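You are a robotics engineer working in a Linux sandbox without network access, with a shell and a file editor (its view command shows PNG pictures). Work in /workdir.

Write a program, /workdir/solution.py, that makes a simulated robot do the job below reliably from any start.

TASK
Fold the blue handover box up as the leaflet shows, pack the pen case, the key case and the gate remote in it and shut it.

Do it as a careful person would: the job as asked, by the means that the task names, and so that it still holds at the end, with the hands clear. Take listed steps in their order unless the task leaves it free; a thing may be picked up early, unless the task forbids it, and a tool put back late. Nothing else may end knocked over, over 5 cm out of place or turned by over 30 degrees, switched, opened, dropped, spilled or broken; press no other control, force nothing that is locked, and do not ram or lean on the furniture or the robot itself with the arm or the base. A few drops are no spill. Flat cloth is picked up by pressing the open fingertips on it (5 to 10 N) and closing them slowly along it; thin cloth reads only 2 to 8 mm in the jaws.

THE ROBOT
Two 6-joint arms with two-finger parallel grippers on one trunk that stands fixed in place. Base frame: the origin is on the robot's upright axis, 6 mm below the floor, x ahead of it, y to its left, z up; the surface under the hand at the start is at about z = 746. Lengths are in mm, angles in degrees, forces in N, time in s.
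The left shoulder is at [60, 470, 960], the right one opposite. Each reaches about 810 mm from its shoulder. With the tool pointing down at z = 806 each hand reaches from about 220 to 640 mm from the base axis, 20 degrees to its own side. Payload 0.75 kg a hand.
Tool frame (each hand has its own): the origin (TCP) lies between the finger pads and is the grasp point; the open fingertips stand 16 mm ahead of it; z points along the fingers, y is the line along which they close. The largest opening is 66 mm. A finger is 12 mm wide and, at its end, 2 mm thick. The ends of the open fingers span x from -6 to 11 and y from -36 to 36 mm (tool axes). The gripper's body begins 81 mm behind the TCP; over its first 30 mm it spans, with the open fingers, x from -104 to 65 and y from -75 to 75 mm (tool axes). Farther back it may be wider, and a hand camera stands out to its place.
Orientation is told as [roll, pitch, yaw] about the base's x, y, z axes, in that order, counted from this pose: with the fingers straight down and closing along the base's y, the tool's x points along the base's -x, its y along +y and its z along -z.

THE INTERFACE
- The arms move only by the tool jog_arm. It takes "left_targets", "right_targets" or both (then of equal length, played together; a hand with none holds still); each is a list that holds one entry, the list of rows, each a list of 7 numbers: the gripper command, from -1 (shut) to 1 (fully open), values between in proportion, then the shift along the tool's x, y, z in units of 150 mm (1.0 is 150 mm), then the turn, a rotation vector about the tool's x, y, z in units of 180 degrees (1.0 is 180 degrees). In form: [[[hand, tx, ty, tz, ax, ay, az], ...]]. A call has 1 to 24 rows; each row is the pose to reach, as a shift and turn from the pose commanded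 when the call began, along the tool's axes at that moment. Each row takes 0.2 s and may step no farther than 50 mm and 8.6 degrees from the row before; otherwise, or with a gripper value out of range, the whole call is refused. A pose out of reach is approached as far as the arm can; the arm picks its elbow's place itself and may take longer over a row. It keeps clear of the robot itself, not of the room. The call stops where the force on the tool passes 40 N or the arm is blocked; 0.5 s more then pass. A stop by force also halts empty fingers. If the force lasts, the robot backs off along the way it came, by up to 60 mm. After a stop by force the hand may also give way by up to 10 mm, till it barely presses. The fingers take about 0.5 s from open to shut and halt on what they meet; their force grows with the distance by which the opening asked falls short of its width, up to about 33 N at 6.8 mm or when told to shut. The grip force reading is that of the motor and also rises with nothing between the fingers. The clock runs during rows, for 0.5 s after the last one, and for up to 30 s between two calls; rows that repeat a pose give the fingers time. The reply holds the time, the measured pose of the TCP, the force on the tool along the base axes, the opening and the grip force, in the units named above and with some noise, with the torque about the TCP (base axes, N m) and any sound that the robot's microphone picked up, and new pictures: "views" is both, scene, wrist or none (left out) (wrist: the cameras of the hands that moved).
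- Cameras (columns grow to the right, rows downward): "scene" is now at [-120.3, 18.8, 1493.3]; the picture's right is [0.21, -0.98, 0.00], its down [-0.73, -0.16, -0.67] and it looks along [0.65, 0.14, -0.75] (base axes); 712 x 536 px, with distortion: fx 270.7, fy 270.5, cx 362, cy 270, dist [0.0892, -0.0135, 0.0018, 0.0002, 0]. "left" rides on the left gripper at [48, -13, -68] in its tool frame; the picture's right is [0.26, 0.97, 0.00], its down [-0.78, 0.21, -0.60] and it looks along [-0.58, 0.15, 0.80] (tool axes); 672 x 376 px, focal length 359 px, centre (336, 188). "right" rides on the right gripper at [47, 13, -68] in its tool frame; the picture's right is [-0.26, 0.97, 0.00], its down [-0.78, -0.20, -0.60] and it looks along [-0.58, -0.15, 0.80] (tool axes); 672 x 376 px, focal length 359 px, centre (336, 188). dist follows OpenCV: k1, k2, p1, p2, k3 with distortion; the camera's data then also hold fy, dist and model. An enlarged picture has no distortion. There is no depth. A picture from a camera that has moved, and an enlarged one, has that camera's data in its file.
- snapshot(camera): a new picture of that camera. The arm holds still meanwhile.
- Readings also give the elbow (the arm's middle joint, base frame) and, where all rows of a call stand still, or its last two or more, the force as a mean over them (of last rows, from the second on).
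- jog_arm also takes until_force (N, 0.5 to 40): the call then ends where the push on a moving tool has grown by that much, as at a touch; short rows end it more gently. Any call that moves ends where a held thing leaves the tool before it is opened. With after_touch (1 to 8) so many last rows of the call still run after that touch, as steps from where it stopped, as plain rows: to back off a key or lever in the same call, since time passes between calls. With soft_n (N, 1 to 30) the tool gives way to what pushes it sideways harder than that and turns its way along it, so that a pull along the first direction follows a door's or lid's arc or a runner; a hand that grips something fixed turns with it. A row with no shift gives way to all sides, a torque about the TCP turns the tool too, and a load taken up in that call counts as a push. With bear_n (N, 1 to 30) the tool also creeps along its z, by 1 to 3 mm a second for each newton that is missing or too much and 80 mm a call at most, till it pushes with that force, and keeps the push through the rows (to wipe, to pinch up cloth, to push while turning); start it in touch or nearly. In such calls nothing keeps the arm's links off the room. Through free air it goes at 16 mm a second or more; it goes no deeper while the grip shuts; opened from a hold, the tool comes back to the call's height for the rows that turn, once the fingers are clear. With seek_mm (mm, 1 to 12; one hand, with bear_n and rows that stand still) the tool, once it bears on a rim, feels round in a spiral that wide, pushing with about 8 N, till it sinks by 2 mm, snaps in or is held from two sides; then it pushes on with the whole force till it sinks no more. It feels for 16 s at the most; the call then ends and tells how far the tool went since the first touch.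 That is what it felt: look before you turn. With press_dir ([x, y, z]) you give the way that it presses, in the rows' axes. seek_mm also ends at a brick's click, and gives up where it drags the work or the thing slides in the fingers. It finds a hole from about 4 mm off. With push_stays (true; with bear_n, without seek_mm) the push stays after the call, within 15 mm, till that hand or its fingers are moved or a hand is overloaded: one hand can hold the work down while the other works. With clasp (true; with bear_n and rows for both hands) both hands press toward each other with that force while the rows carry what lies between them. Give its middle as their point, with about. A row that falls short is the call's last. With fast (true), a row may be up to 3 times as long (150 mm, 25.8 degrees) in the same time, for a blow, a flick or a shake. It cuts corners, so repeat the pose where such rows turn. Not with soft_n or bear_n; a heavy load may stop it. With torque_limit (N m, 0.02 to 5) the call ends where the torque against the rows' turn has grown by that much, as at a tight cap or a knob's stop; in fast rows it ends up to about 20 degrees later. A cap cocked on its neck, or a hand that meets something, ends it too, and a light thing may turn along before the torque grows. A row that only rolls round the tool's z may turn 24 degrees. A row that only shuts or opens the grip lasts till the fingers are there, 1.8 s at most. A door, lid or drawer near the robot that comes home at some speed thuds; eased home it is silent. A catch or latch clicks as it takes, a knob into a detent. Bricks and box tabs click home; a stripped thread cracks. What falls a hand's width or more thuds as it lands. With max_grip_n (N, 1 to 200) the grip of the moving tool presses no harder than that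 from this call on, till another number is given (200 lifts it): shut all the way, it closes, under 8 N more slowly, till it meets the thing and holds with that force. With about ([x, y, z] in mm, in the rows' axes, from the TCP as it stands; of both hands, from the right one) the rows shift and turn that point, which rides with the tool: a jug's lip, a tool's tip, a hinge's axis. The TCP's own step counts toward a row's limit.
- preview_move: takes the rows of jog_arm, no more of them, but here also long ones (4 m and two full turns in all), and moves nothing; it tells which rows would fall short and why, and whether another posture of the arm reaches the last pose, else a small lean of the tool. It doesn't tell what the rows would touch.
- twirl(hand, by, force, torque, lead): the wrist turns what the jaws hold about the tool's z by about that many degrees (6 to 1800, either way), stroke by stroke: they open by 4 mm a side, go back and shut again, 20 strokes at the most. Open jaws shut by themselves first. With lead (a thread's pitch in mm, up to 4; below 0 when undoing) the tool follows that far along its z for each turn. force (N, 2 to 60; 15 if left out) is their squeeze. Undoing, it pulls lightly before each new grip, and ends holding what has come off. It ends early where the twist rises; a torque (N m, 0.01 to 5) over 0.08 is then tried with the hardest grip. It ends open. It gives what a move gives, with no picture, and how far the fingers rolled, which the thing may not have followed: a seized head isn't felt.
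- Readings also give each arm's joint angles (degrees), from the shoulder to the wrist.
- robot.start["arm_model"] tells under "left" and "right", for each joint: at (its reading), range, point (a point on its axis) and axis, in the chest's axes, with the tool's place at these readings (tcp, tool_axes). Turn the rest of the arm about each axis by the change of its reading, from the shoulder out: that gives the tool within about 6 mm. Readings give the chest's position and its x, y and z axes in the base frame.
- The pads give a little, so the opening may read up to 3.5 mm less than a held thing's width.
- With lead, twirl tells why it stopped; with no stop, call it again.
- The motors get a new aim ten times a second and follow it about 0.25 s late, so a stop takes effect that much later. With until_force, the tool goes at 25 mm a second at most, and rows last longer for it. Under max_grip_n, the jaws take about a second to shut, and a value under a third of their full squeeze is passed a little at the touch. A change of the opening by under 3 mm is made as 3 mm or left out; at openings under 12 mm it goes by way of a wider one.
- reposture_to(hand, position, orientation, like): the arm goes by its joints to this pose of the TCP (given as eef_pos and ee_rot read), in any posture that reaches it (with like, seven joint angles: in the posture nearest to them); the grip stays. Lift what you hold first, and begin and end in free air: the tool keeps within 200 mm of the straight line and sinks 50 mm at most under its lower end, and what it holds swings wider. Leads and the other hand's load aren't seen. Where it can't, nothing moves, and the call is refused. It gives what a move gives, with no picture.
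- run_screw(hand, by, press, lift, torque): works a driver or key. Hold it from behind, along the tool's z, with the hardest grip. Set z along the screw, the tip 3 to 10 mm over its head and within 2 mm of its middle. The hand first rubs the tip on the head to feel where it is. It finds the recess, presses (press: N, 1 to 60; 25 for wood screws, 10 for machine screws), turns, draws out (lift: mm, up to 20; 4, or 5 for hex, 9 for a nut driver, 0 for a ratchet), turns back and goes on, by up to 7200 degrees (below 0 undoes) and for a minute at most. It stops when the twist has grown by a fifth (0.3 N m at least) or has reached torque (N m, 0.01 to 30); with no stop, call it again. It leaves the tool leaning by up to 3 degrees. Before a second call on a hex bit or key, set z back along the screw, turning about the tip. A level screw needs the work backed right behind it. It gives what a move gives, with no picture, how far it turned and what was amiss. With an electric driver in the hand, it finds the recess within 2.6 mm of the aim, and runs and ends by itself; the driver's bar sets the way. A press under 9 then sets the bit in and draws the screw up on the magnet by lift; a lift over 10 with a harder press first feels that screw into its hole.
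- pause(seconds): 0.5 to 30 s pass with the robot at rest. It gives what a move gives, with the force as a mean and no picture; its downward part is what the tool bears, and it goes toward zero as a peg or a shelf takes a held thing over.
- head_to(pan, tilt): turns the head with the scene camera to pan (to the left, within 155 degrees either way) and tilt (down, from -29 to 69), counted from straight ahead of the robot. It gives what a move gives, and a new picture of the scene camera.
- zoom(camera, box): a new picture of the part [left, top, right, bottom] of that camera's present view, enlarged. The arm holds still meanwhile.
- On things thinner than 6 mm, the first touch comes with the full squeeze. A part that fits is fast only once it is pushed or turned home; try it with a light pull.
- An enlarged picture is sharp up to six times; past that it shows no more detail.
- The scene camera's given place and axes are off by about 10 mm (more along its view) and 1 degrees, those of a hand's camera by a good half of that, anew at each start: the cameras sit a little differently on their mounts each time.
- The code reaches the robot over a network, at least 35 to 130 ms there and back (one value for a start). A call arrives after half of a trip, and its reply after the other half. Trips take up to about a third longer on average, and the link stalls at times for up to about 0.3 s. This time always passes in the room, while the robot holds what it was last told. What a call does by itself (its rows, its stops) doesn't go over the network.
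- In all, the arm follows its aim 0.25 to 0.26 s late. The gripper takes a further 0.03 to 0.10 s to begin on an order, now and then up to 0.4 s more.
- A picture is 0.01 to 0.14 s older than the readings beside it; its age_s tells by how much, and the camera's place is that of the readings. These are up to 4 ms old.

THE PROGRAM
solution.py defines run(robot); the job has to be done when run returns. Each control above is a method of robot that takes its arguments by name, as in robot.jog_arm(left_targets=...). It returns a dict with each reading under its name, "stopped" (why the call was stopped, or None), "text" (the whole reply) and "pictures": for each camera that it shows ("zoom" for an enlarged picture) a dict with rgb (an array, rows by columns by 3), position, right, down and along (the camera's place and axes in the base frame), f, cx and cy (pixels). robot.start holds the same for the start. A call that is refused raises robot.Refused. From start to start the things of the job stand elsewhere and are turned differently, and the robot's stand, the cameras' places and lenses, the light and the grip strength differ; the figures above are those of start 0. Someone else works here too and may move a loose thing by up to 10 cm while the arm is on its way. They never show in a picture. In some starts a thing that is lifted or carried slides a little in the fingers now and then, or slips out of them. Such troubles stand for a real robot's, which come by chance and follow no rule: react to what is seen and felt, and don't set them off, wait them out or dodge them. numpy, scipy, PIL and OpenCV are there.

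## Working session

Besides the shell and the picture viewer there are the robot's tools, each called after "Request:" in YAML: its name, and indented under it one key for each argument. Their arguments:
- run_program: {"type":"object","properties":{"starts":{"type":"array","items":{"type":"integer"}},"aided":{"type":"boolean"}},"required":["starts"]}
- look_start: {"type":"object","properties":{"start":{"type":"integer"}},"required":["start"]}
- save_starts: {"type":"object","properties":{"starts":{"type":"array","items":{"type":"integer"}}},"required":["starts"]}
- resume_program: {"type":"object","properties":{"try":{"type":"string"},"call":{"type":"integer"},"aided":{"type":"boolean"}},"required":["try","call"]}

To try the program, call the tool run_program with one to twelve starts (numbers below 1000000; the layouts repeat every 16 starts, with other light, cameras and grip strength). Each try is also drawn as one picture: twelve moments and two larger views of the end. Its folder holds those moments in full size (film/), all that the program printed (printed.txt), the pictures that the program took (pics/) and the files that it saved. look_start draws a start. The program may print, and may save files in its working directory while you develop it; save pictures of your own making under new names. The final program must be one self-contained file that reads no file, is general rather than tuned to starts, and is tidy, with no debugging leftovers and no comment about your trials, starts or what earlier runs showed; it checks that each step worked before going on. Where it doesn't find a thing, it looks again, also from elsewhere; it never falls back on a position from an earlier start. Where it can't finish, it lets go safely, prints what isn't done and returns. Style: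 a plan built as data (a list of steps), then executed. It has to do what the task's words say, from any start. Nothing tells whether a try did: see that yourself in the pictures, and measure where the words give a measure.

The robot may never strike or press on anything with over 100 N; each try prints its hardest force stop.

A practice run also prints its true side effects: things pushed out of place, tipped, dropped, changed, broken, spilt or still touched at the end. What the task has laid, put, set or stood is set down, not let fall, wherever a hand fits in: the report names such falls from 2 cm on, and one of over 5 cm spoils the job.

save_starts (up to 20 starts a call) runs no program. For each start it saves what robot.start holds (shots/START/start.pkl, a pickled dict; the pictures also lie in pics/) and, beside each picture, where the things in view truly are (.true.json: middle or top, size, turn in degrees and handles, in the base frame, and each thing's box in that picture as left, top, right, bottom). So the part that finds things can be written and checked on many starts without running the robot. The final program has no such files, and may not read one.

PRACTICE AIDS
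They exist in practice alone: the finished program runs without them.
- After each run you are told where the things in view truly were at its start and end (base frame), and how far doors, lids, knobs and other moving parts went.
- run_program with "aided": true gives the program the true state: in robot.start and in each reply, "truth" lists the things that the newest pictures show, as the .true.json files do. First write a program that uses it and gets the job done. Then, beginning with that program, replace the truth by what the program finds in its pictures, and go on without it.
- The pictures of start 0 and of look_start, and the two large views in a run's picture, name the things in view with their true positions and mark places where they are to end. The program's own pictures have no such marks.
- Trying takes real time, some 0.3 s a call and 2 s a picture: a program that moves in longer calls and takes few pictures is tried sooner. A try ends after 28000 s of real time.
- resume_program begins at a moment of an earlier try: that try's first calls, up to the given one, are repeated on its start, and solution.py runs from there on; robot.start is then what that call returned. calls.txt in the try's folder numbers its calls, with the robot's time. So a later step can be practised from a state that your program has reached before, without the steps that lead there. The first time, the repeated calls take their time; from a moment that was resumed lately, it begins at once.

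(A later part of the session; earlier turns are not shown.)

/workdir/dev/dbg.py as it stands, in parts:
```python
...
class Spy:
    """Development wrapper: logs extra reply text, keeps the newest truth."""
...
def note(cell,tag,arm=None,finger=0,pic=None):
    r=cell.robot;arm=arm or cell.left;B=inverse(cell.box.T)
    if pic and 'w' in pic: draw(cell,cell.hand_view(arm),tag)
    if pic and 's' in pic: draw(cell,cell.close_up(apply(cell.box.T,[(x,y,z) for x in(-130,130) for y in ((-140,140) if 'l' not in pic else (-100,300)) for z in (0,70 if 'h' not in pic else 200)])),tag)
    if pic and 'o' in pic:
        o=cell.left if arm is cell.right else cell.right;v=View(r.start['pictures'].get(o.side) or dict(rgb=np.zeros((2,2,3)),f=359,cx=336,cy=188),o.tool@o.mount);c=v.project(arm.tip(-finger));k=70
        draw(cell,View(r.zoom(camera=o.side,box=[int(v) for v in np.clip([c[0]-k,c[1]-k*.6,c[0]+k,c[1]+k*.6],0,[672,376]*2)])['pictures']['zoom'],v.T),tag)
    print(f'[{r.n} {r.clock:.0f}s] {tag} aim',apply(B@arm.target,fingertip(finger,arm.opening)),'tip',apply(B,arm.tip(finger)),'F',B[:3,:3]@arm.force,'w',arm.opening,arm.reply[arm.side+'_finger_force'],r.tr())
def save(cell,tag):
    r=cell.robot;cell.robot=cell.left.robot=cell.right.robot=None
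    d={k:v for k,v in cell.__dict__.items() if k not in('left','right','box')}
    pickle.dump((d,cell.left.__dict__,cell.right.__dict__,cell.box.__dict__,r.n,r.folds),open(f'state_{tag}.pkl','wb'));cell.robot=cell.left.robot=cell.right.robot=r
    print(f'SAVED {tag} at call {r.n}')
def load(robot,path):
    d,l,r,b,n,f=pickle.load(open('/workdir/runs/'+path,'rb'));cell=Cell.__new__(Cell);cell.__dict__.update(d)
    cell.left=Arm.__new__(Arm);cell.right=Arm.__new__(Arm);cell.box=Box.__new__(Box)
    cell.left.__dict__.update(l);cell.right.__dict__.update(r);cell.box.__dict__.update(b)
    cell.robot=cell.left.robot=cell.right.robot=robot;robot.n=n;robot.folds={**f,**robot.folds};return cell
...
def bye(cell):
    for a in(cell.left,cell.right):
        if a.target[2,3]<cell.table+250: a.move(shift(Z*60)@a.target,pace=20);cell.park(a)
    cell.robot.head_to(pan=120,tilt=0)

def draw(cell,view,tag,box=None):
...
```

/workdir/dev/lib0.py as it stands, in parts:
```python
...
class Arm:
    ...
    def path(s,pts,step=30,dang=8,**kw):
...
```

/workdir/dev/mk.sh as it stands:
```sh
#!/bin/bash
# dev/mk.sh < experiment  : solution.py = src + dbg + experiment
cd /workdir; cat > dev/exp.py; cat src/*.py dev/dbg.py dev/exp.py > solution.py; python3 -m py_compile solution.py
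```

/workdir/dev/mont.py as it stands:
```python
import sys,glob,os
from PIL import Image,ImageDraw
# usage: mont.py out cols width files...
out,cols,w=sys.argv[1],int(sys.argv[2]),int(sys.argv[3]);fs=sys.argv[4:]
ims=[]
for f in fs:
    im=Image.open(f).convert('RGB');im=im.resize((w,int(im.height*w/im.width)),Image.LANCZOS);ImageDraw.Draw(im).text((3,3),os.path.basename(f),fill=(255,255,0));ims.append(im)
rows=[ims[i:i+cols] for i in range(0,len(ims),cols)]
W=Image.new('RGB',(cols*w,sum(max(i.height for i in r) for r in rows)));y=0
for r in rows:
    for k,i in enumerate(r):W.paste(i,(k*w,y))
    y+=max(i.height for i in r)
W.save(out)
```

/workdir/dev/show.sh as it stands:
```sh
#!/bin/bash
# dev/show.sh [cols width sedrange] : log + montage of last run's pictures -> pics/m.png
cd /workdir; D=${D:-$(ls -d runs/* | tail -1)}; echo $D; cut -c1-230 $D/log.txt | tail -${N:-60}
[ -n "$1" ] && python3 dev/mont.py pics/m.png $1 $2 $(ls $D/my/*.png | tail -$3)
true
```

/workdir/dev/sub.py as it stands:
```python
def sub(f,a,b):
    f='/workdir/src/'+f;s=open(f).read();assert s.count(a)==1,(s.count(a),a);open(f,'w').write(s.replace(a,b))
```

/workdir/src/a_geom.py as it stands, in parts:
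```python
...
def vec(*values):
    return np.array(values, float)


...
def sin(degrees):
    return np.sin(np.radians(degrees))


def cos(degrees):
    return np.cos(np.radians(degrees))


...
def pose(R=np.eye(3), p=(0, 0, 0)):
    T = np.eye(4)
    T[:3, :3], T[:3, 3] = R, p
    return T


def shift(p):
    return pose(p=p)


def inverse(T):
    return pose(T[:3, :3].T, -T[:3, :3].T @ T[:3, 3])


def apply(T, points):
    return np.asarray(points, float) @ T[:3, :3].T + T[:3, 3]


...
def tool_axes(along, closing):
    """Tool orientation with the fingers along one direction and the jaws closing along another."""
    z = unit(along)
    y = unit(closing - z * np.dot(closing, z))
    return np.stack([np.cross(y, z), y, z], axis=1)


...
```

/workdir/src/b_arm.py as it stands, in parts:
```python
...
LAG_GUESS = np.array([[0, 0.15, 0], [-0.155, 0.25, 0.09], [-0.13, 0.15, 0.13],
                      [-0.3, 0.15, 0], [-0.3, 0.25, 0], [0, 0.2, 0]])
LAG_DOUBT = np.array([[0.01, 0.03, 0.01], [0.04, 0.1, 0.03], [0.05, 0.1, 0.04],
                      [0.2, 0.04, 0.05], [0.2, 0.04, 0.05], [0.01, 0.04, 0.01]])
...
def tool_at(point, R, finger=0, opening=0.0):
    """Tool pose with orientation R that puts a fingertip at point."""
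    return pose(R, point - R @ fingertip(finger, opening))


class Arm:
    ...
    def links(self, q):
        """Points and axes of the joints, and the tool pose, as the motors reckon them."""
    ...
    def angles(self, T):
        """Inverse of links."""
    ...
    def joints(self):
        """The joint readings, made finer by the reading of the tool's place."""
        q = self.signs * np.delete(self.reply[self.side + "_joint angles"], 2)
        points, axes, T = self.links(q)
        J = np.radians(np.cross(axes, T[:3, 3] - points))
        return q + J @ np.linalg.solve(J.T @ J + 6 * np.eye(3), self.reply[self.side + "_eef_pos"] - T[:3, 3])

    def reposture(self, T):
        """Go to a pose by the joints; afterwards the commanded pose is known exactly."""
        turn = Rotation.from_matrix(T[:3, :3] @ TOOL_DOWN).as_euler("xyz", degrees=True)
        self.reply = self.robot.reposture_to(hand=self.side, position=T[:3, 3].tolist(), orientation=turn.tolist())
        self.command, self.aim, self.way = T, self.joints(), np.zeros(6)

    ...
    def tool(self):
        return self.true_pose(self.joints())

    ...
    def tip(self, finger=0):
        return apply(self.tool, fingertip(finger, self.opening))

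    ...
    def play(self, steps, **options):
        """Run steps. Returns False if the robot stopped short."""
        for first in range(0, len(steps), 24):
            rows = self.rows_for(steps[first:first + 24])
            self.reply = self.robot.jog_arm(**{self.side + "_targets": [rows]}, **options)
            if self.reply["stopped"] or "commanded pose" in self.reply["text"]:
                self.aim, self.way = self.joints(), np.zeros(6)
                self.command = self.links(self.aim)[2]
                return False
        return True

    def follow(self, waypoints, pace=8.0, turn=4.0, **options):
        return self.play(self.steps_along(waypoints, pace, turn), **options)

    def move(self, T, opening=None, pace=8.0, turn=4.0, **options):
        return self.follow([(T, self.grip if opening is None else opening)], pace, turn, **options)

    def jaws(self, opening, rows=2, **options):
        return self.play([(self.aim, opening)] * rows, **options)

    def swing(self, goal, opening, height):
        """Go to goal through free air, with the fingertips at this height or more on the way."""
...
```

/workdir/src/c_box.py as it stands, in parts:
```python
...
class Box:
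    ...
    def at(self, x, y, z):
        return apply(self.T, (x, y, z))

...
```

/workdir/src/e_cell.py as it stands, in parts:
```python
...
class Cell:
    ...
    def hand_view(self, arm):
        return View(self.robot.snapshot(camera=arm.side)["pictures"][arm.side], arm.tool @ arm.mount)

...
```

```bash
cd /workdir && python3 - <<'E'
exec(open('/workdir/dev/sub.py').read())
sub('b_arm.py','''            if self.reply["stopped"] or''','''            servo_log(self, options)  #DEV
            if self.reply["stopped"] or''')
E
cat >> dev/dbg.py <<'E'
def servo_log(a,options):
    with open('servo.pkl','ab') as f:
        q=a.joints();P,A,T=a.links(q);F=a.force;M=np.array(a.reply[a.side+'_torque'])
        pickle.dump(dict(n=a.robot.n,side=a.side,cmd=a.angles(a.command),q=q,aim=a.aim,way=a.way,load=a.load(q),tau=np.cross(A,T[:3,3]-P)@F/1000+A@M,F=F,M=M,opt=options,stopped=a.reply['stopped']),f)
E
bash dev/mk.sh <<'E'
def run(robot):
    robot=Spy(robot);cell=load(robot,'010_start0/state_cal.pkl');a,b=cell.left,cell.right
    for m in(a,b): m.lag=LAG_GUESS.copy();m.lag_cov=np.array([np.diag(d**2) for d in LAG_DOUBT])
    def P(x,z,th,w): return tool_at(cell.box.at(x,0,z),cell.box.T[:3,:3]@tool_axes(vec(sin(th),0,-cos(th)),X),1,w)
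    T=tool_at(cell.box.at(-160,-170,15),cell.box.T[:3,:3]@tool_axes(vec(0,sin(40),-cos(40)),-X))
    b.swing(T,66,cell.table+100)
    a.swing(P(-80,12,2.2,66),66,cell.table+100)
    for t0,grip in ((2.3,5),):
        a.move(P(-80,12,t0,66));a.move(P(-80,1,t0,66),pace=1);note(cell,'press',a,1)
        z=-2.5
        a.move(P(-81,z,t0,62),52,max_grip_n=grip);a.jaws(52);note(cell,'close',a,1,'o')
        w=a.opening;x=-81+(w-62)/2
        for th in (1,0,-1,-2,-4,-6,-8,-12,-16,-22,-30,-38,-46):
            a.move(P(x,z,th,w),turn=4);note(cell,f'roll {th}',a,1,'o' if th>-13 else None)
            if a.opening<53.5:break
        a.move(shift(Z*12)@a.target,66);note(cell,'open',a,1)
        a.move(shift(Z*50)@a.target);note(cell,'up',a,1)
    bye(cell)
E
```

```text
(no output)
```

Request:
resume_program:
  try: "010_start0"
  call: 40
  aided: true

```text
start 0: the program ran to its end; ended at 136 s after 33 calls; force stops 0; side effects: none; picture: runs/018_start0/film.png
truly, at the start (base frame, mm): blue handover box middle [463.0, 194.0, 748.0], turned -6.0 degrees; pen case middle [538.0, -149.0, 761.0], turned -81.0 degrees; blue handover box inside top [464.0, 196.0, 749.0], turned -6.0 degrees; key case middle [408.0, -139.0, 761.0], turned -78.0 degrees; gate remote middle [477.0, -176.0, 760.0], turned -90.0 degrees; blue handover box left front ear middle [333.0, 103.0, 748.0], turned to -0.0 degrees (shut 90.0, open 0.0); blue handover box left side middle [344.0, 207.0, 748.0], turned to 0.0 degrees (shut 90.0, open 0.0); handover goods tray middle [475.0, -156.0, 751.0], turned -83.0 degrees; blue handover box front wall middle [452.0, 90.0, 748.0], turned to -0.0 degrees (shut 90.0, open 0.0); blue handover box wall top middle [449.0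, 61.0, 748.0], turned to -0.0 degrees (shut 90.0, open 0.0); blue handover box left back ear middle [356.0, 311.0, 748.0], turned to 0.0 degrees (shut 90.0, open 0.0); blue handover box inner wall middle [446.0, 33.0, 748.0], turned to -0.0 degrees (shut 90.0, open 0.0); blue handover box back wall middle [475.0, 298.0, 748.0], turned to -0.0 degrees (shut 90.0, open 0.0); blue handover box right front ear middle [571.0, 77.0, 748.0], turned to -0.0 degrees (shut 90.0, open 0.0); blue handover box right side middle [582.0, 181.0, 748.0], turned to 0.0 degrees (shut 90.0, open 0.0); blue handover box left lid wing middle [377.0, 412.0, 748.0], turned to 0.0 degrees (shut 90.0, open 0.0)
truly, at the end (base frame, mm): blue handover box middle [468.0, 192.0, 748.0], turned -6.0 degrees; gate remote middle [477.0, -176.0, 760.0], turned -90.0 degrees; blue handover box left lid wing middle [380.0, 410.0, 748.0], turned to 0.0 degrees (shut 90.0, open 0.0); blue handover box lid flap middle [498.0, 490.0, 748.0], turned to 0.0 degrees (shut 90.0, open 0.0); blue handover box lid middle [488.0, 395.0, 748.0], turned to -0.0 degrees (shut 90.0, open 0.0); blue handover box left back ear middle [359.0, 308.0, 748.0], turned to 0.0 degrees (shut 90.0, open 0.0); blue handover box back wall middle [478.0, 296.0, 748.0], turned to -0.0 degrees (shut 90.0, open 0.0)
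truly, parts that move: blue handover box left front ear turns from 90 (shut) to 0 (open) degrees: -0 at the start, -0 to -0 on the way, 0 at the end; blue handover box left side turns from 90 (shut) to 0 (open) degrees: 0 at the start, 0 to 9.3 on the way, 0 at the end; blue handover box front wall turns from 90 (shut) to 0 (open) degrees: -0 at the start, -0 to -0 on the way, 0 at the end; blue handover box wall top turns from 90 (shut) to 0 (open) degrees: -0 at the start, -0 to -0 on the way, -0 at the end; blue handover box left back ear turns from 90 (shut) to 0 (open) degrees: 0 at the start, 0 to 0 on the way, 0 at the end; blue handover box inner wall turns from 90 (shut) to 0 (open) degrees: -0 at the start, -0 to -0 on the way, -0 at the end; blue handover box back wall turns from 90 (shut) to 0 (open) degrees: -0 at the start, -0 to -0 on the way, -0 at the end; blue handover box right front ear turns from 90 (shut) to 0 (open) degrees: -0 at the start, -0 to -0 on the way, 0 at the end
```

```bash
cd /workdir && dev/show.sh 4 400 12
```

```text
runs/018_start0
[46 104s] press aim [-80.1   0.    1. ] tip [-80.5  -0.7   2.5] F [-2.1  1.5  7.9] w 65.7 0.0 box[464, 194, 748],-6,t0 
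[49 106s] close aim [-81.    0.   -2.5] tip [-80.8  -1.    2.3] F [-9.2  6.  21.3] w 62.0 7.4 box[464, 194, 748],-6,t0 
[51 107s] roll 1 aim [-81.4   0.   -2.5] tip [-79.   -2.6   2.3] F [-7.7  3.2 11.4] w 61.1 3.8 box[467, 192, 748],-6,t0 L=1.5
[53 108s] roll 0 aim [-81.4   0.   -2.5] tip [-78.8  -2.9   2.5] F [-6.   3.5 10.7] w 61.1 3.6 box[467, 192, 748],-6,t0 L=2.8
[55 109s] roll -1 aim [-81.4   0.   -2.5] tip [-78.8  -2.9   2.5] F [-5.5  2.2 11.2] w 61.1 4.1 box[467, 192, 748],-6,t0 L=3.6
[57 110s] roll -2 aim [-81.4   0.   -2.5] tip [-78.8  -2.7   2.5] F [-6.1  3.1 10.6] w 61.1 3.1 box[467, 192, 748],-6,t0 L=4.9
[59 111s] roll -4 aim [-81.4   0.   -2.5] tip [-78.5  -2.8   2.6] F [-5.9  3.4 10.1] w 61.1 2.9 box[467, 192, 748],-6,t0 L=7.2
[61 112s] roll -6 aim [-81.4   0.   -2.5] tip [-78.6  -2.8   2.7] F [-6.2  3.4 12.3] w 61.1 2.9 box[467, 192, 748],-6,t0 L=9.3
[63 114s] roll -8 aim [-85.2   0.   -1.9] tip [-80.3  -2.7   2.5] F [-1.6 -0.2  7.5] w 53.5 0.0 box[466, 192, 748],-6,t0 
[65 115s] roll -12 aim [-85.4   0.   -1.6] tip [-80.4  -2.9   2.6] F [-2.6  1.9  7.2] w 53.1 0.1 box[466, 192, 748],-6,t0 
[66 116s] open aim [-79.    0.    9.1] tip [-74.8  -0.2  11.9] F [ 2.5 -1.5 -2.3] w 66.0 0.2 box[468, 192, 748],-6,t0 
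[67 118s] up aim [-79.    0.   59.1] tip [-76.6   1.8  60.5] F [ 0.5 -0.3 -3.7] w 66.0 0.1 box[468, 192, 748],-6,t0 
```

View /workdir/pics/m.png

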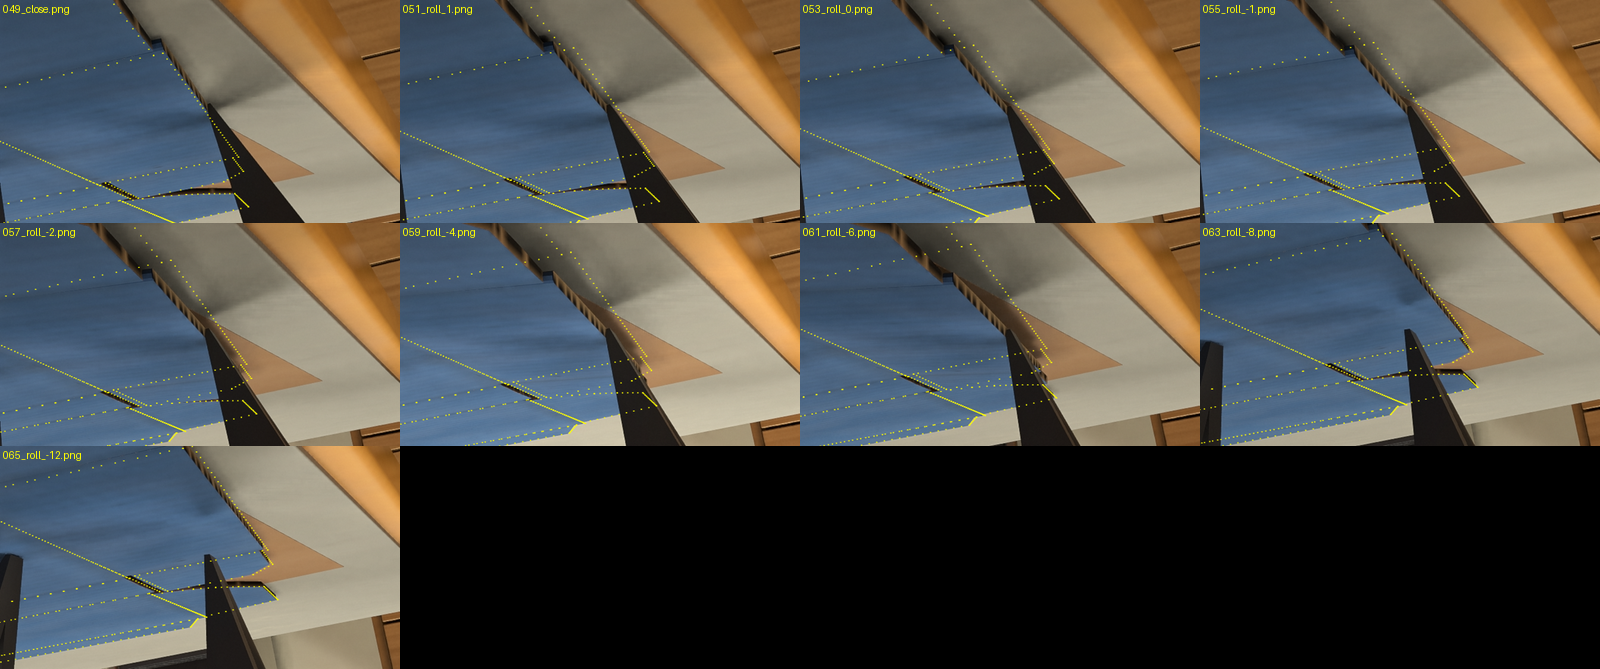

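```bash
cd /workdir && cat > dev/servo.py <<'E'
import pickle,glob,sys,numpy as np
np.set_printoptions(precision=3,suppress=True,linewidth=200)
def rd(pat):
    L=[]
    for f in sorted(glob.glob(f'/workdir/runs/{pat}/servo.pkl')):
        f=open(f,'rb')
        while 1:
            try:L.append(pickle.load(f))
            except EOFError:break
    return L
if __name__=='__main__':
    L=[d for d in rd(sys.argv[1]) if d['side']==sys.argv[2]]
    for j in range(6):
        e=np.array([d['cmd'][j]-d['q'][j] for d in L]);A=np.array([[d['load'][j],d['tau'][j],1] for d in L])
        x=np.linalg.lstsq(A,e,rcond=1e-3)[0];print(j,x,np.std(e-A@x),np.std(e),'Kp',-57.3/x[1])
E
python3 dev/servo.py '018*' left
```

```text
0 [ 0.    -0.356  0.094] 0.11797413032814702 0.15030129249254184 Kp 160.75067184066307
1 [-0.103 -0.33  -0.334] 0.33173218614809985 0.7649107229328127 Kp 173.66769932036541
2 [-0.21  -0.298  0.193] 0.15223587836946711 0.23100140090125798 Kp 192.11065675433545
3 [-1.489 -0.68   0.011] 0.24466137935962987 0.25829858920295073 Kp 84.31967845236291
4 [-3.909 -0.003 -0.005] 0.20164807248784303 0.3046260129191122 Kp 18545.695201097806
5 [-40.922  -8.121  -0.307] 0.3341496768485962 0.4606231349651902 Kp 7.055809965271436
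```

```bash
cd /workdir && python3 - <<'E'
import sys;sys.path.insert(0,'dev')
from servo import *
np.set_printoptions(precision=2)
for d in rd('018*'):
    if d['side']=='left':print(d['n'],'e',d['cmd']-d['q'],'tau',d['tau'],'load',d['load'][1:5],d['way'])
E
```

```text
43 e [ 0.04 -0.23 -0.05  0.48 -0.15 -0.53] tau [-0.12 -0.9  -0.54 -0.1   0.06 -0.03] load [6.14 2.35 0.03 0.05] [-1.  1.  1.  1. -1. -1.]
44 e [ 0.04 -0.23 -0.05  0.48 -0.15 -0.53] tau [ 0.35 -0.81 -0.51  0.03  0.04 -0.05] load [6.14 2.35 0.03 0.05] [-1.  1.  1.  1. -1. -1.]
45 e [ 0.04 -0.68 -0.1   0.03 -0.16 -0.18] tau [ 0.3  -0.14 -0.31  0.07 -0.11 -0.01] load [6.14 2.35 0.02 0.05] [-1.    0.55  1.    1.   -1.   -1.  ]
46 e [ 0.03  0.04 -0.1   0.   -0.24  0.02] tau [ 0.09 -2.51 -0.37  0.01  0.56 -0.1 ] load [6.18 2.29 0.02 0.05] [-1.  1.  1.  1. -1. -1.]
47 e [ 0.18  0.54 -0.51 -0.07 -0.53  0.42] tau [ 0.   -6.02  0.72  0.    2.3  -0.09] load [6.2  2.3  0.02 0.06] [ 0.  1.  0.  1. -1.  0.]
48 e [ 0.18  0.54 -0.53 -0.07 -0.44  0.42] tau [-0.17 -6.06  0.7   0.04  2.26 -0.05] load [6.2  2.3  0.02 0.06] [ 0.  1.  0.  1. -1.  0.]
50 e [ 0.27  0.26 -0.38 -0.08 -0.26  0.64] tau [-0.61 -3.34  0.82 -0.15  1.19 -0.14] load [6.28 2.33 0.03 0.05] [ 1.  1. -1.  0.  0.  1.]
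52 e [ 0.28  0.19 -0.16 -0.22 -0.28  0.69] tau [-0.21 -3.24  0.51  0.1   1.06 -0.06] load [6.32 2.35 0.04 0.04] [ 1.  1. -1. -1.  1.  1.]
54 e [ 0.41  0.3  -0.47 -0.6   0.24  1.08] tau [-0.45 -3.75 -0.17 -0.05  0.76 -0.12] load [6.35 2.35 0.04 0.03] [ 1.  1. -1. -1.  1.  1.]
56 e [ 0.34  0.26 -0.35 -0.45  0.01  0.9 ] tau [-0.34 -3.33  0.37  0.03  0.99 -0.07] load [6.39 2.37 0.05 0.02] [ 1.  1. -1. -1.  1.  1.]
58 e [ 0.3   0.35 -0.56 -0.35  0.4   0.67] tau [-0.2  -3.13  0.5   0.11  1.04 -0.08] load [ 6.45  2.39  0.06 -0.  ] [ 1.  1. -1. -1.  1.  1.]
60 e [ 0.2   0.35 -0.54 -0.08  0.31  0.44] tau [-0.29 -4.01  0.14  0.11  1.15 -0.07] load [ 6.53  2.41  0.07 -0.02] [ 1.  1. -1. -1.  1.  1.]
62 e [-0.04 -0.04  0.05  0.01 -0.09 -0.16] tau [-0.44 -2.95 -1.09 -0.18  0.26  0.02] load [ 6.64  2.43  0.08 -0.05] [ 1.  1. -1. -1.  1.  1.]
64 e [ 0.12  0.12 -0.33 -0.22  0.56  0.11] tau [-0.03 -2.57 -0.3   0.13  0.59  0.04] load [ 6.79  2.46  0.1  -0.09] [ 1.  1. -1. -1.  1.  1.]
66 e [-0.08 -1.76 -0.29 -0.    0.18 -0.12] tau [ 0.13  0.39 -0.74 -0.09 -0.67 -0.04] load [ 6.74  2.51  0.1  -0.09] [ 1. -1. -1.  1.  1. -1.]
67 e [-0.1  -1.68 -0.82 -0.1   0.42  0.23] tau [ 0.02  1.23  0.38  0.03 -0.42  0.02] load [ 6.52  2.77  0.11 -0.09] [ 1. -1. -1.  1.  1. -1.]
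68 e [-0.07 -1.83 -0.42 -0.17  0.11  0.22] tau [ 0.19  0.85  0.33  0.1  -0.33 -0.  ] load [ 6.34  3.07  0.12 -0.09] [ 1. -1. -1.  1.  1. -1.]
69 e [ 0.13 -0.77 -0.04  0.03 -0.29 -0.33] tau [ 0.11  0.22 -1.46  0.02 -0.89 -0.01] load [2.83 3.55 0.03 0.05] [ 1. -1.  1.  1. -1. -1.]
```

```bash
cd /workdir
bash dev/mk.sh <<'E'
def run(robot):
    robot=Spy(robot);cell=load(robot,'010_start0/state_cal.pkl');a,b=cell.left,cell.right
    for m in(a,b): m.lag=LAG_GUESS.copy();m.lag_cov=np.array([np.diag(d**2) for d in LAG_DOUBT])
    def P(x,z,th,w): return tool_at(cell.box.at(x,0,z),cell.box.T[:3,:3]@tool_axes(vec(sin(th),0,-cos(th)),X),1,w)
    T=tool_at(cell.box.at(-160,-170,15),cell.box.T[:3,:3]@tool_axes(vec(0,sin(40),-cos(40)),-X))
    b.swing(T,66,cell.table+100)
    a.swing(P(-80,12,2.2,66),66,cell.table+100)
    dn=lambda:(a.command[:3,:3].T@-Z).tolist()
    for t0,grip in ((2.3,11),):
        a.move(P(-80,12,t0,66));a.move(P(-80,1,t0,66),pace=1);note(cell,'press',a,1)
        z=-2.5
        a.move(P(-81,z,t0,62),50,max_grip_n=grip);a.jaws(50);note(cell,'close',a,1)
        w=a.opening;x=-81+(w-62)/2;z=-5
        for th in (0,-4,-8,-12,-16,-22,-30,-38,-46):
            a.move(P(x,z+th*.05,th,w),turn=2);note(cell,f'roll {th}',a,1,'o' if th in(-8,-16,-30,-46) else None)
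            if a.opening<51.5:break
        a.move(shift(Z*12)@a.target,66);note(cell,'open',a,1,'o')
        a.move(shift(Z*50)@a.target);note(cell,'up',a,1)
        robot.pause(seconds=5);note(cell,'up',a,1,'w')
    bye(cell)
E
```

```text
(no output)
```

Request:
resume_program:
  try: "010_start0"
  call: 40
  aided: true

```text
start 0: the program ran to its end; ended at 143 s after 29 calls; force stops 0; side effects: none; picture: runs/019_start0/film.png
truly, at the start (base frame, mm): blue handover box middle [463.0, 194.0, 748.0], turned -6.0 degrees; pen case middle [538.0, -149.0, 761.0], turned -81.0 degrees; blue handover box inside top [464.0, 196.0, 749.0], turned -6.0 degrees; key case middle [408.0, -139.0, 761.0], turned -78.0 degrees; gate remote middle [477.0, -176.0, 760.0], turned -90.0 degrees; blue handover box left front ear middle [333.0, 103.0, 748.0], turned to -0.0 degrees (shut 90.0, open 0.0); blue handover box left side middle [344.0, 207.0, 748.0], turned to 0.0 degrees (shut 90.0, open 0.0); handover goods tray middle [475.0, -156.0, 751.0], turned -83.0 degrees; blue handover box front wall middle [452.0, 90.0, 748.0], turned to -0.0 degrees (shut 90.0, open 0.0); blue handover box wall top middle [449.0, 61.0, 748.0], turned to -0.0 degrees (shut 90.0, open 0.0); blue handover box left back ear middle [356.0, 311.0, 748.0], turned to 0.0 degrees (shut 90.0, open 0.0); blue handover box inner wall middle [446.0, 33.0, 748.0], turned to -0.0 degrees (shut 90.0, open 0.0); blue handover box back wall middle [475.0, 298.0, 748.0], turned to -0.0 degrees (shut 90.0, open 0.0); blue handover box right front ear middle [571.0, 77.0, 748.0], turned to -0.0 degrees (shut 90.0, open 0.0); blue handover box right side middle [582.0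, 181.0, 748.0], turned to 0.0 degrees (shut 90.0, open 0.0); blue handover box left lid wing middle [377.0, 412.0, 748.0], turned to 0.0 degrees (shut 90.0, open 0.0)
truly, at the end (base frame, mm): blue handover box middle [472.0, 192.0, 748.0], turned -5.0 degrees; gate remote middle [477.0, -176.0, 760.0], turned -90.0 degrees; blue handover box left lid wing middle [383.0, 409.0, 748.0], turned to 0.0 degrees (shut 90.0, open 0.0); blue handover box lid flap middle [500.0, 490.0, 748.0], turned to 0.0 degrees (shut 90.0, open 0.0); blue handover box lid middle [491.0, 395.0, 748.0], turned to 0.0 degrees (shut 90.0, open 0.0); blue handover box left back ear middle [363.0, 307.0, 752.0], turned to 0.0 degrees (shut 90.0, open 0.0); blue handover box back wall middle [482.0, 296.0, 748.0], turned to -0.0 degrees (shut 90.0, open 0.0)
truly, parts that move: blue handover box left front ear turns from 90 (shut) to 0 (open) degrees: -0 at the start, -0 to -0 on the way, 0 at the end; blue handover box left side turns from 90 (shut) to 0 (open) degrees: 0 at the start, 0 to 27.4 on the way, 8.4 at the end; blue handover box front wall turns from 90 (shut) to 0 (open) degrees: -0 at the start, -0 to -0 on the way, 0 at the end; blue handover box wall top turns from 90 (shut) to 0 (open) degrees: -0 at the start, -0 to -0 on the way, -0 at the end; blue handover box left back ear turns from 90 (shut) to 0 (open) degrees: 0 at the start, 0 to 0 on the way, 0 at the end; blue handover box inner wall turns from 90 (shut) to 0 (open) degrees: -0 at the start, -0 to -0 on the way, -0 at the end; blue handover box back wall turns from 90 (shut) to 0 (open) degrees: -0 at the start, -0 to -0 on the way, -0 at the end; blue handover box right front ear turns from 90 (shut) to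 0 (open) degrees: -0 at the start, -0 to -0 on the way, 0 at the end
```

```bash
cd /workdir && dev/show.sh 4 400 12
```

```text
runs/019_start0
[46 104s] press aim [-80.1   0.    1. ] tip [-80.7  -0.6   2.4] F [-2.5  1.7  8.3] w 65.7 0.0 box[464, 194, 748],-6,t0 
[48 106s] close aim [-80.8   0.   -2.5] tip [-80.9  -0.8   2.3] F [-8.3  5.8 20.9] w 62.4 9.2 box[463, 194, 748],-6,t0 
[49 108s] roll 0 aim [-81.6   0.   -5. ] tip [-78.9  -2.8   2.3] F [-9.3  5.6 18.5] w 60.7 8.6 box[467, 193, 748],-6,t0 L=2.6
[50 109s] roll -4 aim [-81.8   0.   -5.1] tip [-78.6  -3.1   2.4] F [-7.4  3.7 15.9] w 60.4 9.9 box[467, 192, 748],-6,t0 L=7.1
[52 110s] roll -8 aim [-81.9   0.   -5.2] tip [-78.5  -3.    2.7] F [-6.4  3.9 14.7] w 60.1 9.0 box[467, 192, 748],-6,t0 L=12.0
[53 112s] roll -12 aim [-82.1   0.   -5.3] tip [-78.8  -3.    2.7] F [-7.1  3.7 14.3] w 59.7 9.4 box[467, 192, 748],-6,t0 L=16.9
[55 113s] roll -16 aim [-82.2   0.   -5.4] tip [-78.5  -3.2   2.7] F [-6.7  4.4 17.3] w 59.4 8.4 box[467, 192, 748],-6,t0 L=21.7
[56 115s] roll -22 aim [-84.6   0.   -4.5] tip [-83.6  -3.9   3.1] F [-6.3  3.2 14.2] w 54.1 7.1 box[467, 192, 748],-6,t0 L=27.4
[58 117s] roll -30 aim [-86.5   0.   -3.2] tip [-84.4  -4.4   3.3] F [-5.5  2.6 10. ] w 49.2 0.0 box[469, 192, 748],-5,t0 L=8.4
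[60 118s] open aim [-79.2   0.    4.6] tip [-77.5   0.    6.7] F [ 5.9 -2.9 -2.9] w 66.0 0.2 box[472, 192, 748],-5,t0 L=8.4
[61 120s] up aim [-79.2   0.   54.6] tip [-77.7   0.4  55.7] F [ 0.1 -0.3 -2.8] w 66.0 0.2 box[472, 192, 748],-5,t0 L=8.4
[63 126s] up aim [-79.2   0.   54.6] tip [-77.7   0.4  55.7] F [ 0.1 -0.3 -2.8] w 66.0 0.2 box[472, 192, 748],-5,t0 L=8.4
```

```bash
cd /workdir
bash dev/mk.sh <<'E'
def run(robot):
    robot=Spy(robot);cell=load(robot,'010_start0/state_cal.pkl');a,b=cell.left,cell.right
    for m in(a,b): m.lag=LAG_GUESS.copy();m.lag_cov=np.array([np.diag(d**2) for d in LAG_DOUBT])
    def P(x,z,th,w): return tool_at(cell.box.at(x,0,z),cell.box.T[:3,:3]@tool_axes(vec(sin(th),0,-cos(th)),X),1,w)
    T=tool_at(cell.box.at(-120,-215,25),cell.box.T[:3,:3]@tool_axes(vec(0,sin(40),-cos(40)),-X))
    b.swing(T,66,cell.table+100)
    def see(t): draw(cell,cell.hand_view(b),t);note(cell,t,a,1)
    a.swing(P(-85,12,2.2,63),63,cell.table+100)
    bear=lambda n:dict(bear_n=n,push_stays=True,press_dir=(a.command[:3,:3].T@-Z).tolist())
    a.move(P(-85,1,2.3,63),pace=1);note(cell,'press',a,1)
    a.move(P(-85,-1,2.3,59),59);a.jaws(35,rows=3,max_grip_n=10,**bear(14));note(cell,'close',a,1)
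    w=a.opening
    for t0,th in ((2,-20),(-20,-35),(-35,-50)):
        a.follow([(P(-85,-1,t,w),35) for t in np.linspace(t0,th,9)[1:]],**bear(14));see(f'roll {th}')
        if a.opening<40:break
    a.move(shift(Z*15)@a.target,66);see('open')
    a.move(shift(Z*40)@a.target);a.reposture(a.command);see('up');save(cell,'half')
    a.move(P(-88,50,0,66));a.move(P(-88,10,0,66));a.move(P(-88,1,0,56),56,pace=1.5);see('down')
    a.jaws(0,rows=3,max_grip_n=12,**bear(14));see('close')
    w=a.opening;x=apply(inverse(cell.box.T),a.tip(1))[0]
    for t0,th in ((0,-20),(-20,-40)):
        a.follow([(P(x,1,t,w),0) for t in np.linspace(t0,th,7)[1:]],**bear(12));see(f'roll {th}')
    a.move(shift(Z*15)@a.target,66);see('open')
    a.move(shift(Z*40)@a.target);a.reposture(a.command);see('up');save(cell,'two')
    bye(cell)
E
```

```text
(no output)
```

Request:
resume_program:
  try: "010_start0"
  call: 40
  aided: true

```text
start 0: the program ran to its end; ended at 158 s after 40 calls; force stops 0; side effects: none; picture: runs/020_start0/film.png
truly, at the start (base frame, mm): blue handover box middle [463.0, 194.0, 748.0], turned -6.0 degrees; pen case middle [538.0, -149.0, 761.0], turned -81.0 degrees; blue handover box inside top [464.0, 196.0, 749.0], turned -6.0 degrees; key case middle [408.0, -139.0, 761.0], turned -78.0 degrees; gate remote middle [477.0, -176.0, 760.0], turned -90.0 degrees; blue handover box left front ear middle [333.0, 103.0, 748.0], turned to -0.0 degrees (shut 90.0, open 0.0); blue handover box left side middle [344.0, 207.0, 748.0], turned to 0.0 degrees (shut 90.0, open 0.0); handover goods tray middle [475.0, -156.0, 751.0], turned -83.0 degrees; blue handover box front wall middle [452.0, 90.0, 748.0], turned to -0.0 degrees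 (shut 90.0, open 0.0); blue handover box wall top middle [449.0, 61.0, 748.0], turned to -0.0 degrees (shut 90.0, open 0.0); blue handover box left back ear middle [356.0, 311.0, 748.0], turned to 0.0 degrees (shut 90.0, open 0.0); blue handover box inner wall middle [446.0, 33.0, 748.0], turned to -0.0 degrees (shut 90.0, open 0.0); blue handover box back wall middle [475.0, 298.0, 748.0], turned to -0.0 degrees (shut 90.0, open 0.0); blue handover box right front ear middle [571.0, 77.0, 748.0], turned to -0.0 degrees (shut 90.0, open 0.0); blue handover box right side middle [582.0, 181.0, 748.0], turned to 0.0 degrees (shut 90.0, open 0.0); blue handover box left lid wing middle [377.0, 412.0, 748.0], turned to 0.0 degrees (shut 90.0, open 0.0)
truly, at the end (base frame, mm): blue handover box middle [471.0, 189.0, 748.0], turned -6.0 degrees; gate remote middle [477.0, -176.0, 760.0], turned -90.0 degrees; blue handover box left lid wing middle [383.0, 407.0, 748.0], turned to 0.0 degrees (shut 90.0, open 0.0); blue handover box lid flap middle [501.0, 487.0, 748.0], turned to 0.0 degrees (shut 90.0, open 0.0); blue handover box left back ear middle [366.0, 305.0, 760.0], turned to 0.0 degrees (shut 90.0, open 0.0); blue handover box lid middle [492.0, 393.0, 748.0], turned to 0.0 degrees (shut 90.0, open 0.0); blue handover box back wall middle [482.0, 294.0, 748.0], turned to -0.0 degrees (shut 90.0, open 0.0)
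truly, parts that move: blue handover box left front ear turns from 90 (shut) to 0 (open) degrees: -0 at the start, -0 to -0 on the way, 0 at the end; blue handover box left side turns from 90 (shut) to 0 (open) degrees: 0 at the start, 0 to 61.8 on the way, 28.3 at the end; blue handover box front wall turns from 90 (shut) to 0 (open) degrees: -0 at the start, -0 to 0.1 on the way, 0.1 at the end; blue handover box wall top turns from 90 (shut) to 0 (open) degrees: -0 at the start, -0 to -0 on the way, -0 at the end; blue handover box left back ear turns from 90 (shut) to 0 (open) degrees: 0 at the start, 0 to 0 on the way, 0 at the end; blue handover box inner wall turns from 90 (shut) to 0 (open) degrees: -0 at the start, -0 to -0 on the way, -0 at the end; blue handover box back wall turns from 90 (shut) to 0 (open) degrees: -0 at the start, -0 to -0 on the way, -0 at the end; blue handover box right front ear turns from 90 (shut) to 0 (open) degrees: -0 at the start, -0 to -0 on the way, 0 at the end
```

```bash
cd /workdir && dev/show.sh 4 400 12
```

```text
runs/020_start0
[45 103s] press aim [-85.1   0.    1. ] tip [-86.9   0.8   2.2] F [-3.1  2.9 10.3] w 62.7 0.0 box[464, 194, 748],-6,t0 
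[47 111s] close aim [-86.8   0.   -1.1] tip [-85.7  -1.    2.4] F [-3.8  3.4 14.2] w 55.4 8.9 box[465, 192, 748],-6,t0 
[49 114s] roll -20 aim [-86.2   0.   -0.6] tip [-83.9  -3.2   2.6] F [-7.8  4.7 17.4] w 52.8 9.2 box[469, 191, 748],-6,t0 L=23.5
[51 116s] roll -35 aim [-87.9   0.    1.1] tip [-87.7  -3.9   3.5] F [-7.5  4.2 16. ] w 48.2 9.6 box[469, 191, 748],-6,t0 L=36.9
[53 118s] roll -50 aim [-87.4  -0.    1.9] tip [-87.1  -4.5   4.1] F [-6.7  2.8 15.8] w 47.9 7.6 box[469, 191, 748],-6,t0 L=52.0
[55 119s] open aim [-81.8  -0.   10.2] tip [-84.9  -3.6   4.2] F [ 7.8 -3.3 -2.5] w 65.3 0.1 box[470, 191, 748],-6,t0 L=21.8
[58 122s] up aim [-84.8   2.1  50.2] tip [-84.8   2.1  50.2] F [ 3.  -0.6 -4.6] w 65.3 0.1 box[470, 191, 748],-6,t0 L=21.8
SAVED half at call 58
[62 129s] down aim [-87.8   0.    1. ] tip [-86.3  -1.7   2.5] F [-5.   3.5  3.1] w 56.4 0.0 box[470, 191, 748],-6,t0 L=21.8
[64 132s] close aim [-93.9   0.    1. ] tip [-90.4  -1.7   2.8] F [-5.7  4.  13.9] w 44.2 10.0 box[467, 190, 748],-6,t0 L=21.5
[66 134s] roll -20 aim [-90.7   0.    1.1] tip [-87.7  -3.2   3.4] F [-4.9  3.7 15.6] w 43.6 9.4 box[469, 189, 748],-6,t0 L=41.8
[68 136s] roll -40 aim [-90.7   0.    1.2] tip [-86.9  -3.6   3.8] F [-1.3  0.1 12.9] w 43.6 9.8 box[469, 189, 748],-6,t0 L=61.8
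[70 137s] open aim [-82.1  -0.    9. ] tip [-84.6  -1.8   4.1] F [ 6.1 -4.  -1.7] w 66.0 0.1 box[471, 189, 748],-6,t0 L=28.3
[73 140s] up aim [-80.3  -0.3  51. ] tip [-80.3  -0.3  51. ] F [ 1.2 -0.2 -3.7] w 66.0 0.0 box[471, 189, 748],-6,t0 L=28.3
SAVED two at call 73
```

View /workdir/pics/m.png

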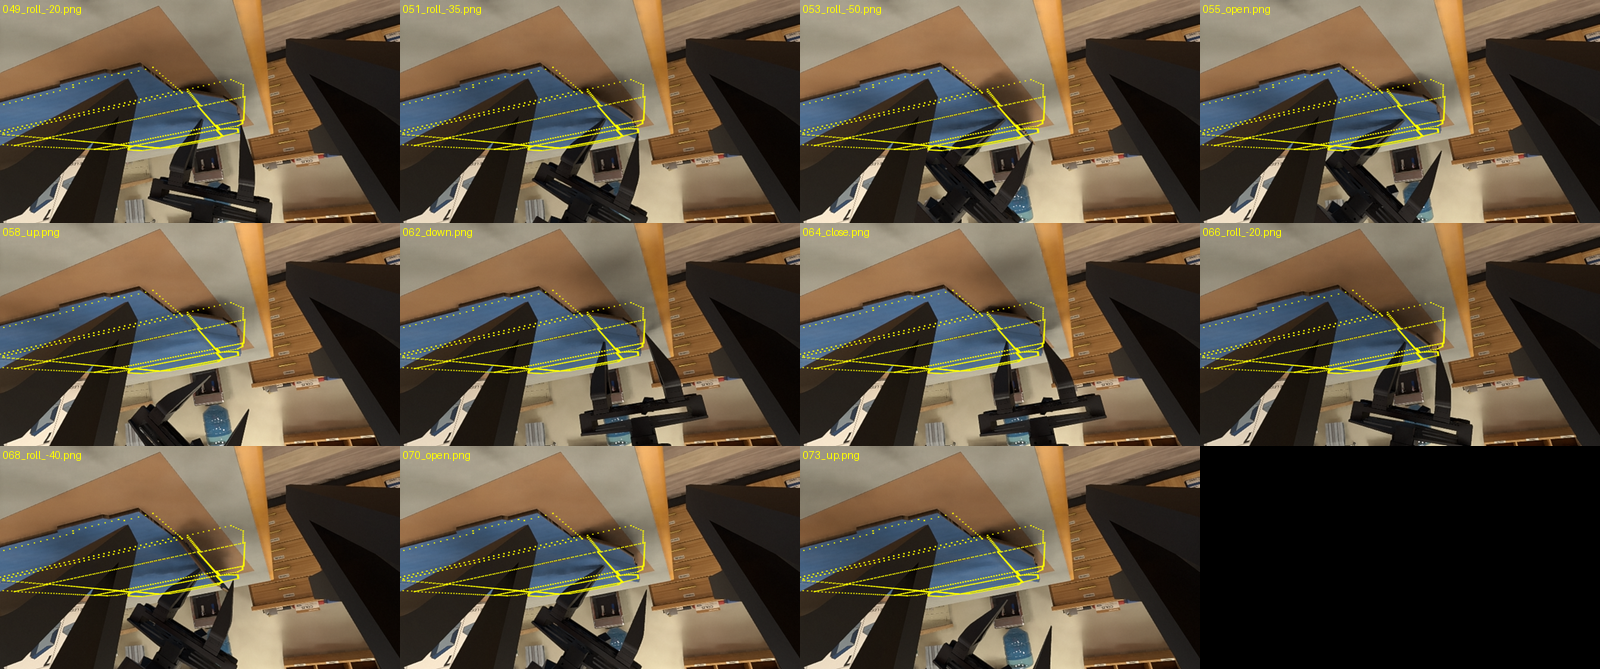

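```bash
cd /workdir
bash dev/mk.sh <<'E'
def run(robot):
    robot=Spy(robot);cell=load(robot,'020_start0/state_two.pkl');a,b=cell.left,cell.right
    cell.box.T=shift((7.5,-4.5,0))@cell.box.T
    def P(x,z,th,w): return tool_at(cell.box.at(x,0,z),cell.box.T[:3,:3]@tool_axes(vec(sin(th),0,-cos(th)),X),1,w)
    def see(t): draw(cell,cell.hand_view(b),t);note(cell,t,a,1);print('   M',cell.box.T[:3,:3].T@(a.reply['left_torque']+np.cross(a.tool[:3,3]-a.tip(1),a.force)/1000)*1000)
    bear=lambda n:dict(bear_n=n,push_stays=True,press_dir=(a.command[:3,:3].T@-Z).tolist())
    a.move(P(-90,50,0,66));a.move(P(-90,10,0,66));a.move(P(-90,1,0,56),56,pace=1.5);see('down')
    for k in range(4):
        w=min(50,50*cos(robot.folds['side',-1])+3)
        a.move(P(-90,1,0,w),w,**bear(12))
        a.jaws(0,rows=3,max_grip_n=200,**bear(12));see('close')
        w=a.opening;x=apply(inverse(cell.box.T),a.tip(1))[0]
        th=-50 if w>8 or k>1 else -25
        a.follow([(P(x,1,t,w),0) for t in np.linspace(0,th,13)[1:]],turn=5,**bear(10));see(f'roll {th}')
        a.follow([(P(x,1,t,ww),ww) for t,ww in np.linspace((th,w),(0,50),13)[1:]],turn=5,**bear(6));see('back')
        if w<8 and th==-50:break
    a.move(shift(Z*70)@a.target);a.reposture(a.command);see('up');save(cell,'three')
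    robot.pause(seconds=30);see('later')
    bye(cell)
E
```

```text
(no output)
```

Request:
resume_program:
  try: "020_start0"
  call: 73
  aided: true

```text
start 0: the program ran to its end; ended at 226 s after 36 calls; force stops 0; side effects: none; picture: runs/021_start0/film.png
truly, at the start (base frame, mm): blue handover box middle [463.0, 194.0, 748.0], turned -6.0 degrees; pen case middle [538.0, -149.0, 761.0], turned -81.0 degrees; blue handover box inside top [464.0, 196.0, 749.0], turned -6.0 degrees; key case middle [408.0, -139.0, 761.0], turned -78.0 degrees; gate remote middle [477.0, -176.0, 760.0], turned -90.0 degrees; blue handover box left front ear middle [333.0, 103.0, 748.0], turned to -0.0 degrees (shut 90.0, open 0.0); blue handover box left side middle [344.0, 207.0, 748.0], turned to 0.0 degrees (shut 90.0, open 0.0); handover goods tray middle [475.0, -156.0, 751.0], turned -83.0 degrees; blue handover box front wall middle [452.0, 90.0, 748.0], turned to -0.0 degrees (shut 90.0, open 0.0); blue handover box wall top middle [449.0, 61.0, 748.0], turned to -0.0 degrees (shut 90.0, open 0.0); blue handover box left back ear middle [356.0, 311.0, 748.0], turned to 0.0 degrees (shut 90.0, open 0.0); blue handover box inner wall middle [446.0, 33.0, 748.0], turned to -0.0 degrees (shut 90.0, open 0.0); blue handover box back wall middle [475.0, 298.0, 748.0], turned to -0.0 degrees (shut 90.0, open 0.0); blue handover box right front ear middle [571.0, 77.0, 748.0], turned to -0.0 degrees (shut 90.0, open 0.0); blue handover box right side middle [582.0, 181.0, 748.0], turned to 0.0 degrees (shut 90.0, open 0.0); blue handover box left lid wing middle [377.0, 412.0, 748.0], turned to 0.0 degrees (shut 90.0, open 0.0)
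truly, at the end (base frame, mm): blue handover box middle [469.0, 186.0, 748.0], turned -6.0 degrees; gate remote middle [477.0, -176.0, 760.0], turned -90.0 degrees; blue handover box left lid wing middle [384.0, 404.0, 748.0], turned to 0.0 degrees (shut 90.0, open 0.0); blue handover box lid flap middle [502.0, 483.0, 748.0], turned to 0.0 degrees (shut 90.0, open 0.0); blue handover box left back ear middle [378.0, 301.0, 772.0], turned to -1.0 degrees (shut 90.0, open 0.0); blue handover box lid middle [492.0, 389.0, 748.0], turned to 0.0 degrees (shut 90.0, open 0.0); blue handover box back wall middle [481.0, 290.0, 748.0], turned to -0.0 degrees (shut 90.0, open 0.0)
truly, parts that move: blue handover box left front ear turns from 90 (shut) to 0 (open) degrees: -0 at the start, -3.2 to -0 on the way, -1 at the end; blue handover box left side turns from 90 (shut) to 0 (open) degrees: 0 at the start, 0 to 136.3 on the way, 70.3 at the end; blue handover box front wall turns from 90 (shut) to 0 (open) degrees: -0 at the start, -0 to 0.2 on the way, 0.2 at the end; blue handover box wall top turns from 90 (shut) to 0 (open) degrees: -0 at the start, -0 to -0 on the way, -0 at the end; blue handover box left back ear turns from 90 (shut) to 0 (open) degrees: 0 at the start, -3.2 to 0 on the way, -1 at the end; blue handover box inner wall turns from 90 (shut) to 0 (open) degrees: -0 at the start, -0 to -0 on the way, -0 at the end; blue handover box back wall turns from 90 (shut) to 0 (open) degrees: -0 at the start, -0 to -0 on the way, -0 at the end; blue handover box right front ear turns from 90 (shut) to 0 (open) degrees: -0 at the start, -0 to 0.5 on the way, 0.5 at the end
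```

```bash
cd /workdir && dev/show.sh 4 400 12
```

```text
runs/021_start0
[77 146s] down aim [-90.1   0.    1. ] tip [-88.3  -0.2   2.4] F [-4.   2.5  3.8] w 55.8 0.0 box[471, 189, 748],-6,t0 L=28.3
   M [  73.5  137.9 -117. ]
[80 149s] close aim [-112.5    0.     1. ] tip [-97.1  -3.1  12.1] F [ 3.5  0.2 13.5] w 2.0 32.8 box[467, 190, 748],-6,t0 L=86.1
   M [ -36.9 -231.3   15. ]
[82 153s] roll -25 aim [-97.1   0.    1. ] tip [-91.4  -3.4  11. ] F [-1.9 -0.3  8.8] w 2.0 33.0 box[467, 189, 748],-6,t0 L=112.8
   M [ 263.3 -395.1  -60.2]
[84 156s] back aim [-96.8  -0.    1. ] tip [-87.9  -1.    2.5] F [ 4.7 -1.8  7.2] w 50.5 0.6 box[474, 189, 748],-5,t0 L=56.4
   M [122.6 181.6 147.8]
[87 159s] close aim [-104.3    0.     1. ] tip [-94.7  -3.3   2.4] F [ 0.   0.8 12. ] w 2.0 33.0 box[468, 187, 748],-6,t0 L=88.6
   M [ 78.2 -26.8 -21.1]
[89 162s] roll -25 aim [-94.6   0.    0.9] tip [-92.   -4.4   2.8] F [-7.9  4.3 12.1] w 2.3 33.0 box[470, 186, 748],-6,t0 L=108.1
   M [ -69.8 -986.1  107. ]
[91 165s] back aim [-94.8  -0.    1. ] tip [-85.4  -4.4   2.5] F [ 5.1 -3.3  7.4] w 49.8 1.2 box[476, 186, 748],-5,t0 L=57.7
   M [147.8 190.4 117.4]
[94 168s] close aim [-103.9    0.     1. ] tip [-92.6  -5.2   2.4] F [ 1.2 -0.3 12. ] w 2.0 32.8 box[470, 184, 748],-7,t0 L=88.6
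   M [ 54.8 -81.7 -34.1]
[96 171s] roll -50 aim [-92.6   0.    1. ] tip [-88.9  -7.    3.3] F [-2.6 -0.6 13.7] w 2.0 33.6 box[470, 183, 748],-6,t0 L=136.3 R=0.5 LF=-3.2 RF=0.5 LB=-3.2
   M [ 158.  -554.1 -148.9]
[98 175s] back aim [-92.4  -0.    1. ] tip [-88.3  -5.6   2.3] F [ 3.6 -3.3  7. ] w 50.5 0.4 box[472, 184, 748],-6,t0 L=70.5 R=0.5 LF=-1.0 RF~0.5 LB=-1.0
   M [126.9 106.4 130.2]
[101 178s] up aim [-91.7  -1.8  72.3] tip [-91.7  -1.8  72.3] F [-0.2  0.5 -3.4] w 50.5 0.0 box[469, 186, 748],-6,t0 L=70.3 R=0.5 LF=-1.0 RF~0.5 LB=-1.0
   M [-129.6 -205.     7. ]
SAVED three at call 101
[103 209s] later aim [-91.7  -1.8  72.3] tip [-91.7  -1.8  72.3] F [-0.2  0.5 -3.4] w 50.5 0.0 box[469, 186, 748],-6,t0 L=70.3 R=0.5 LF=-1.0 RF~0.5 LB=-1.0
   M [-129.6 -205.     7. ]
```

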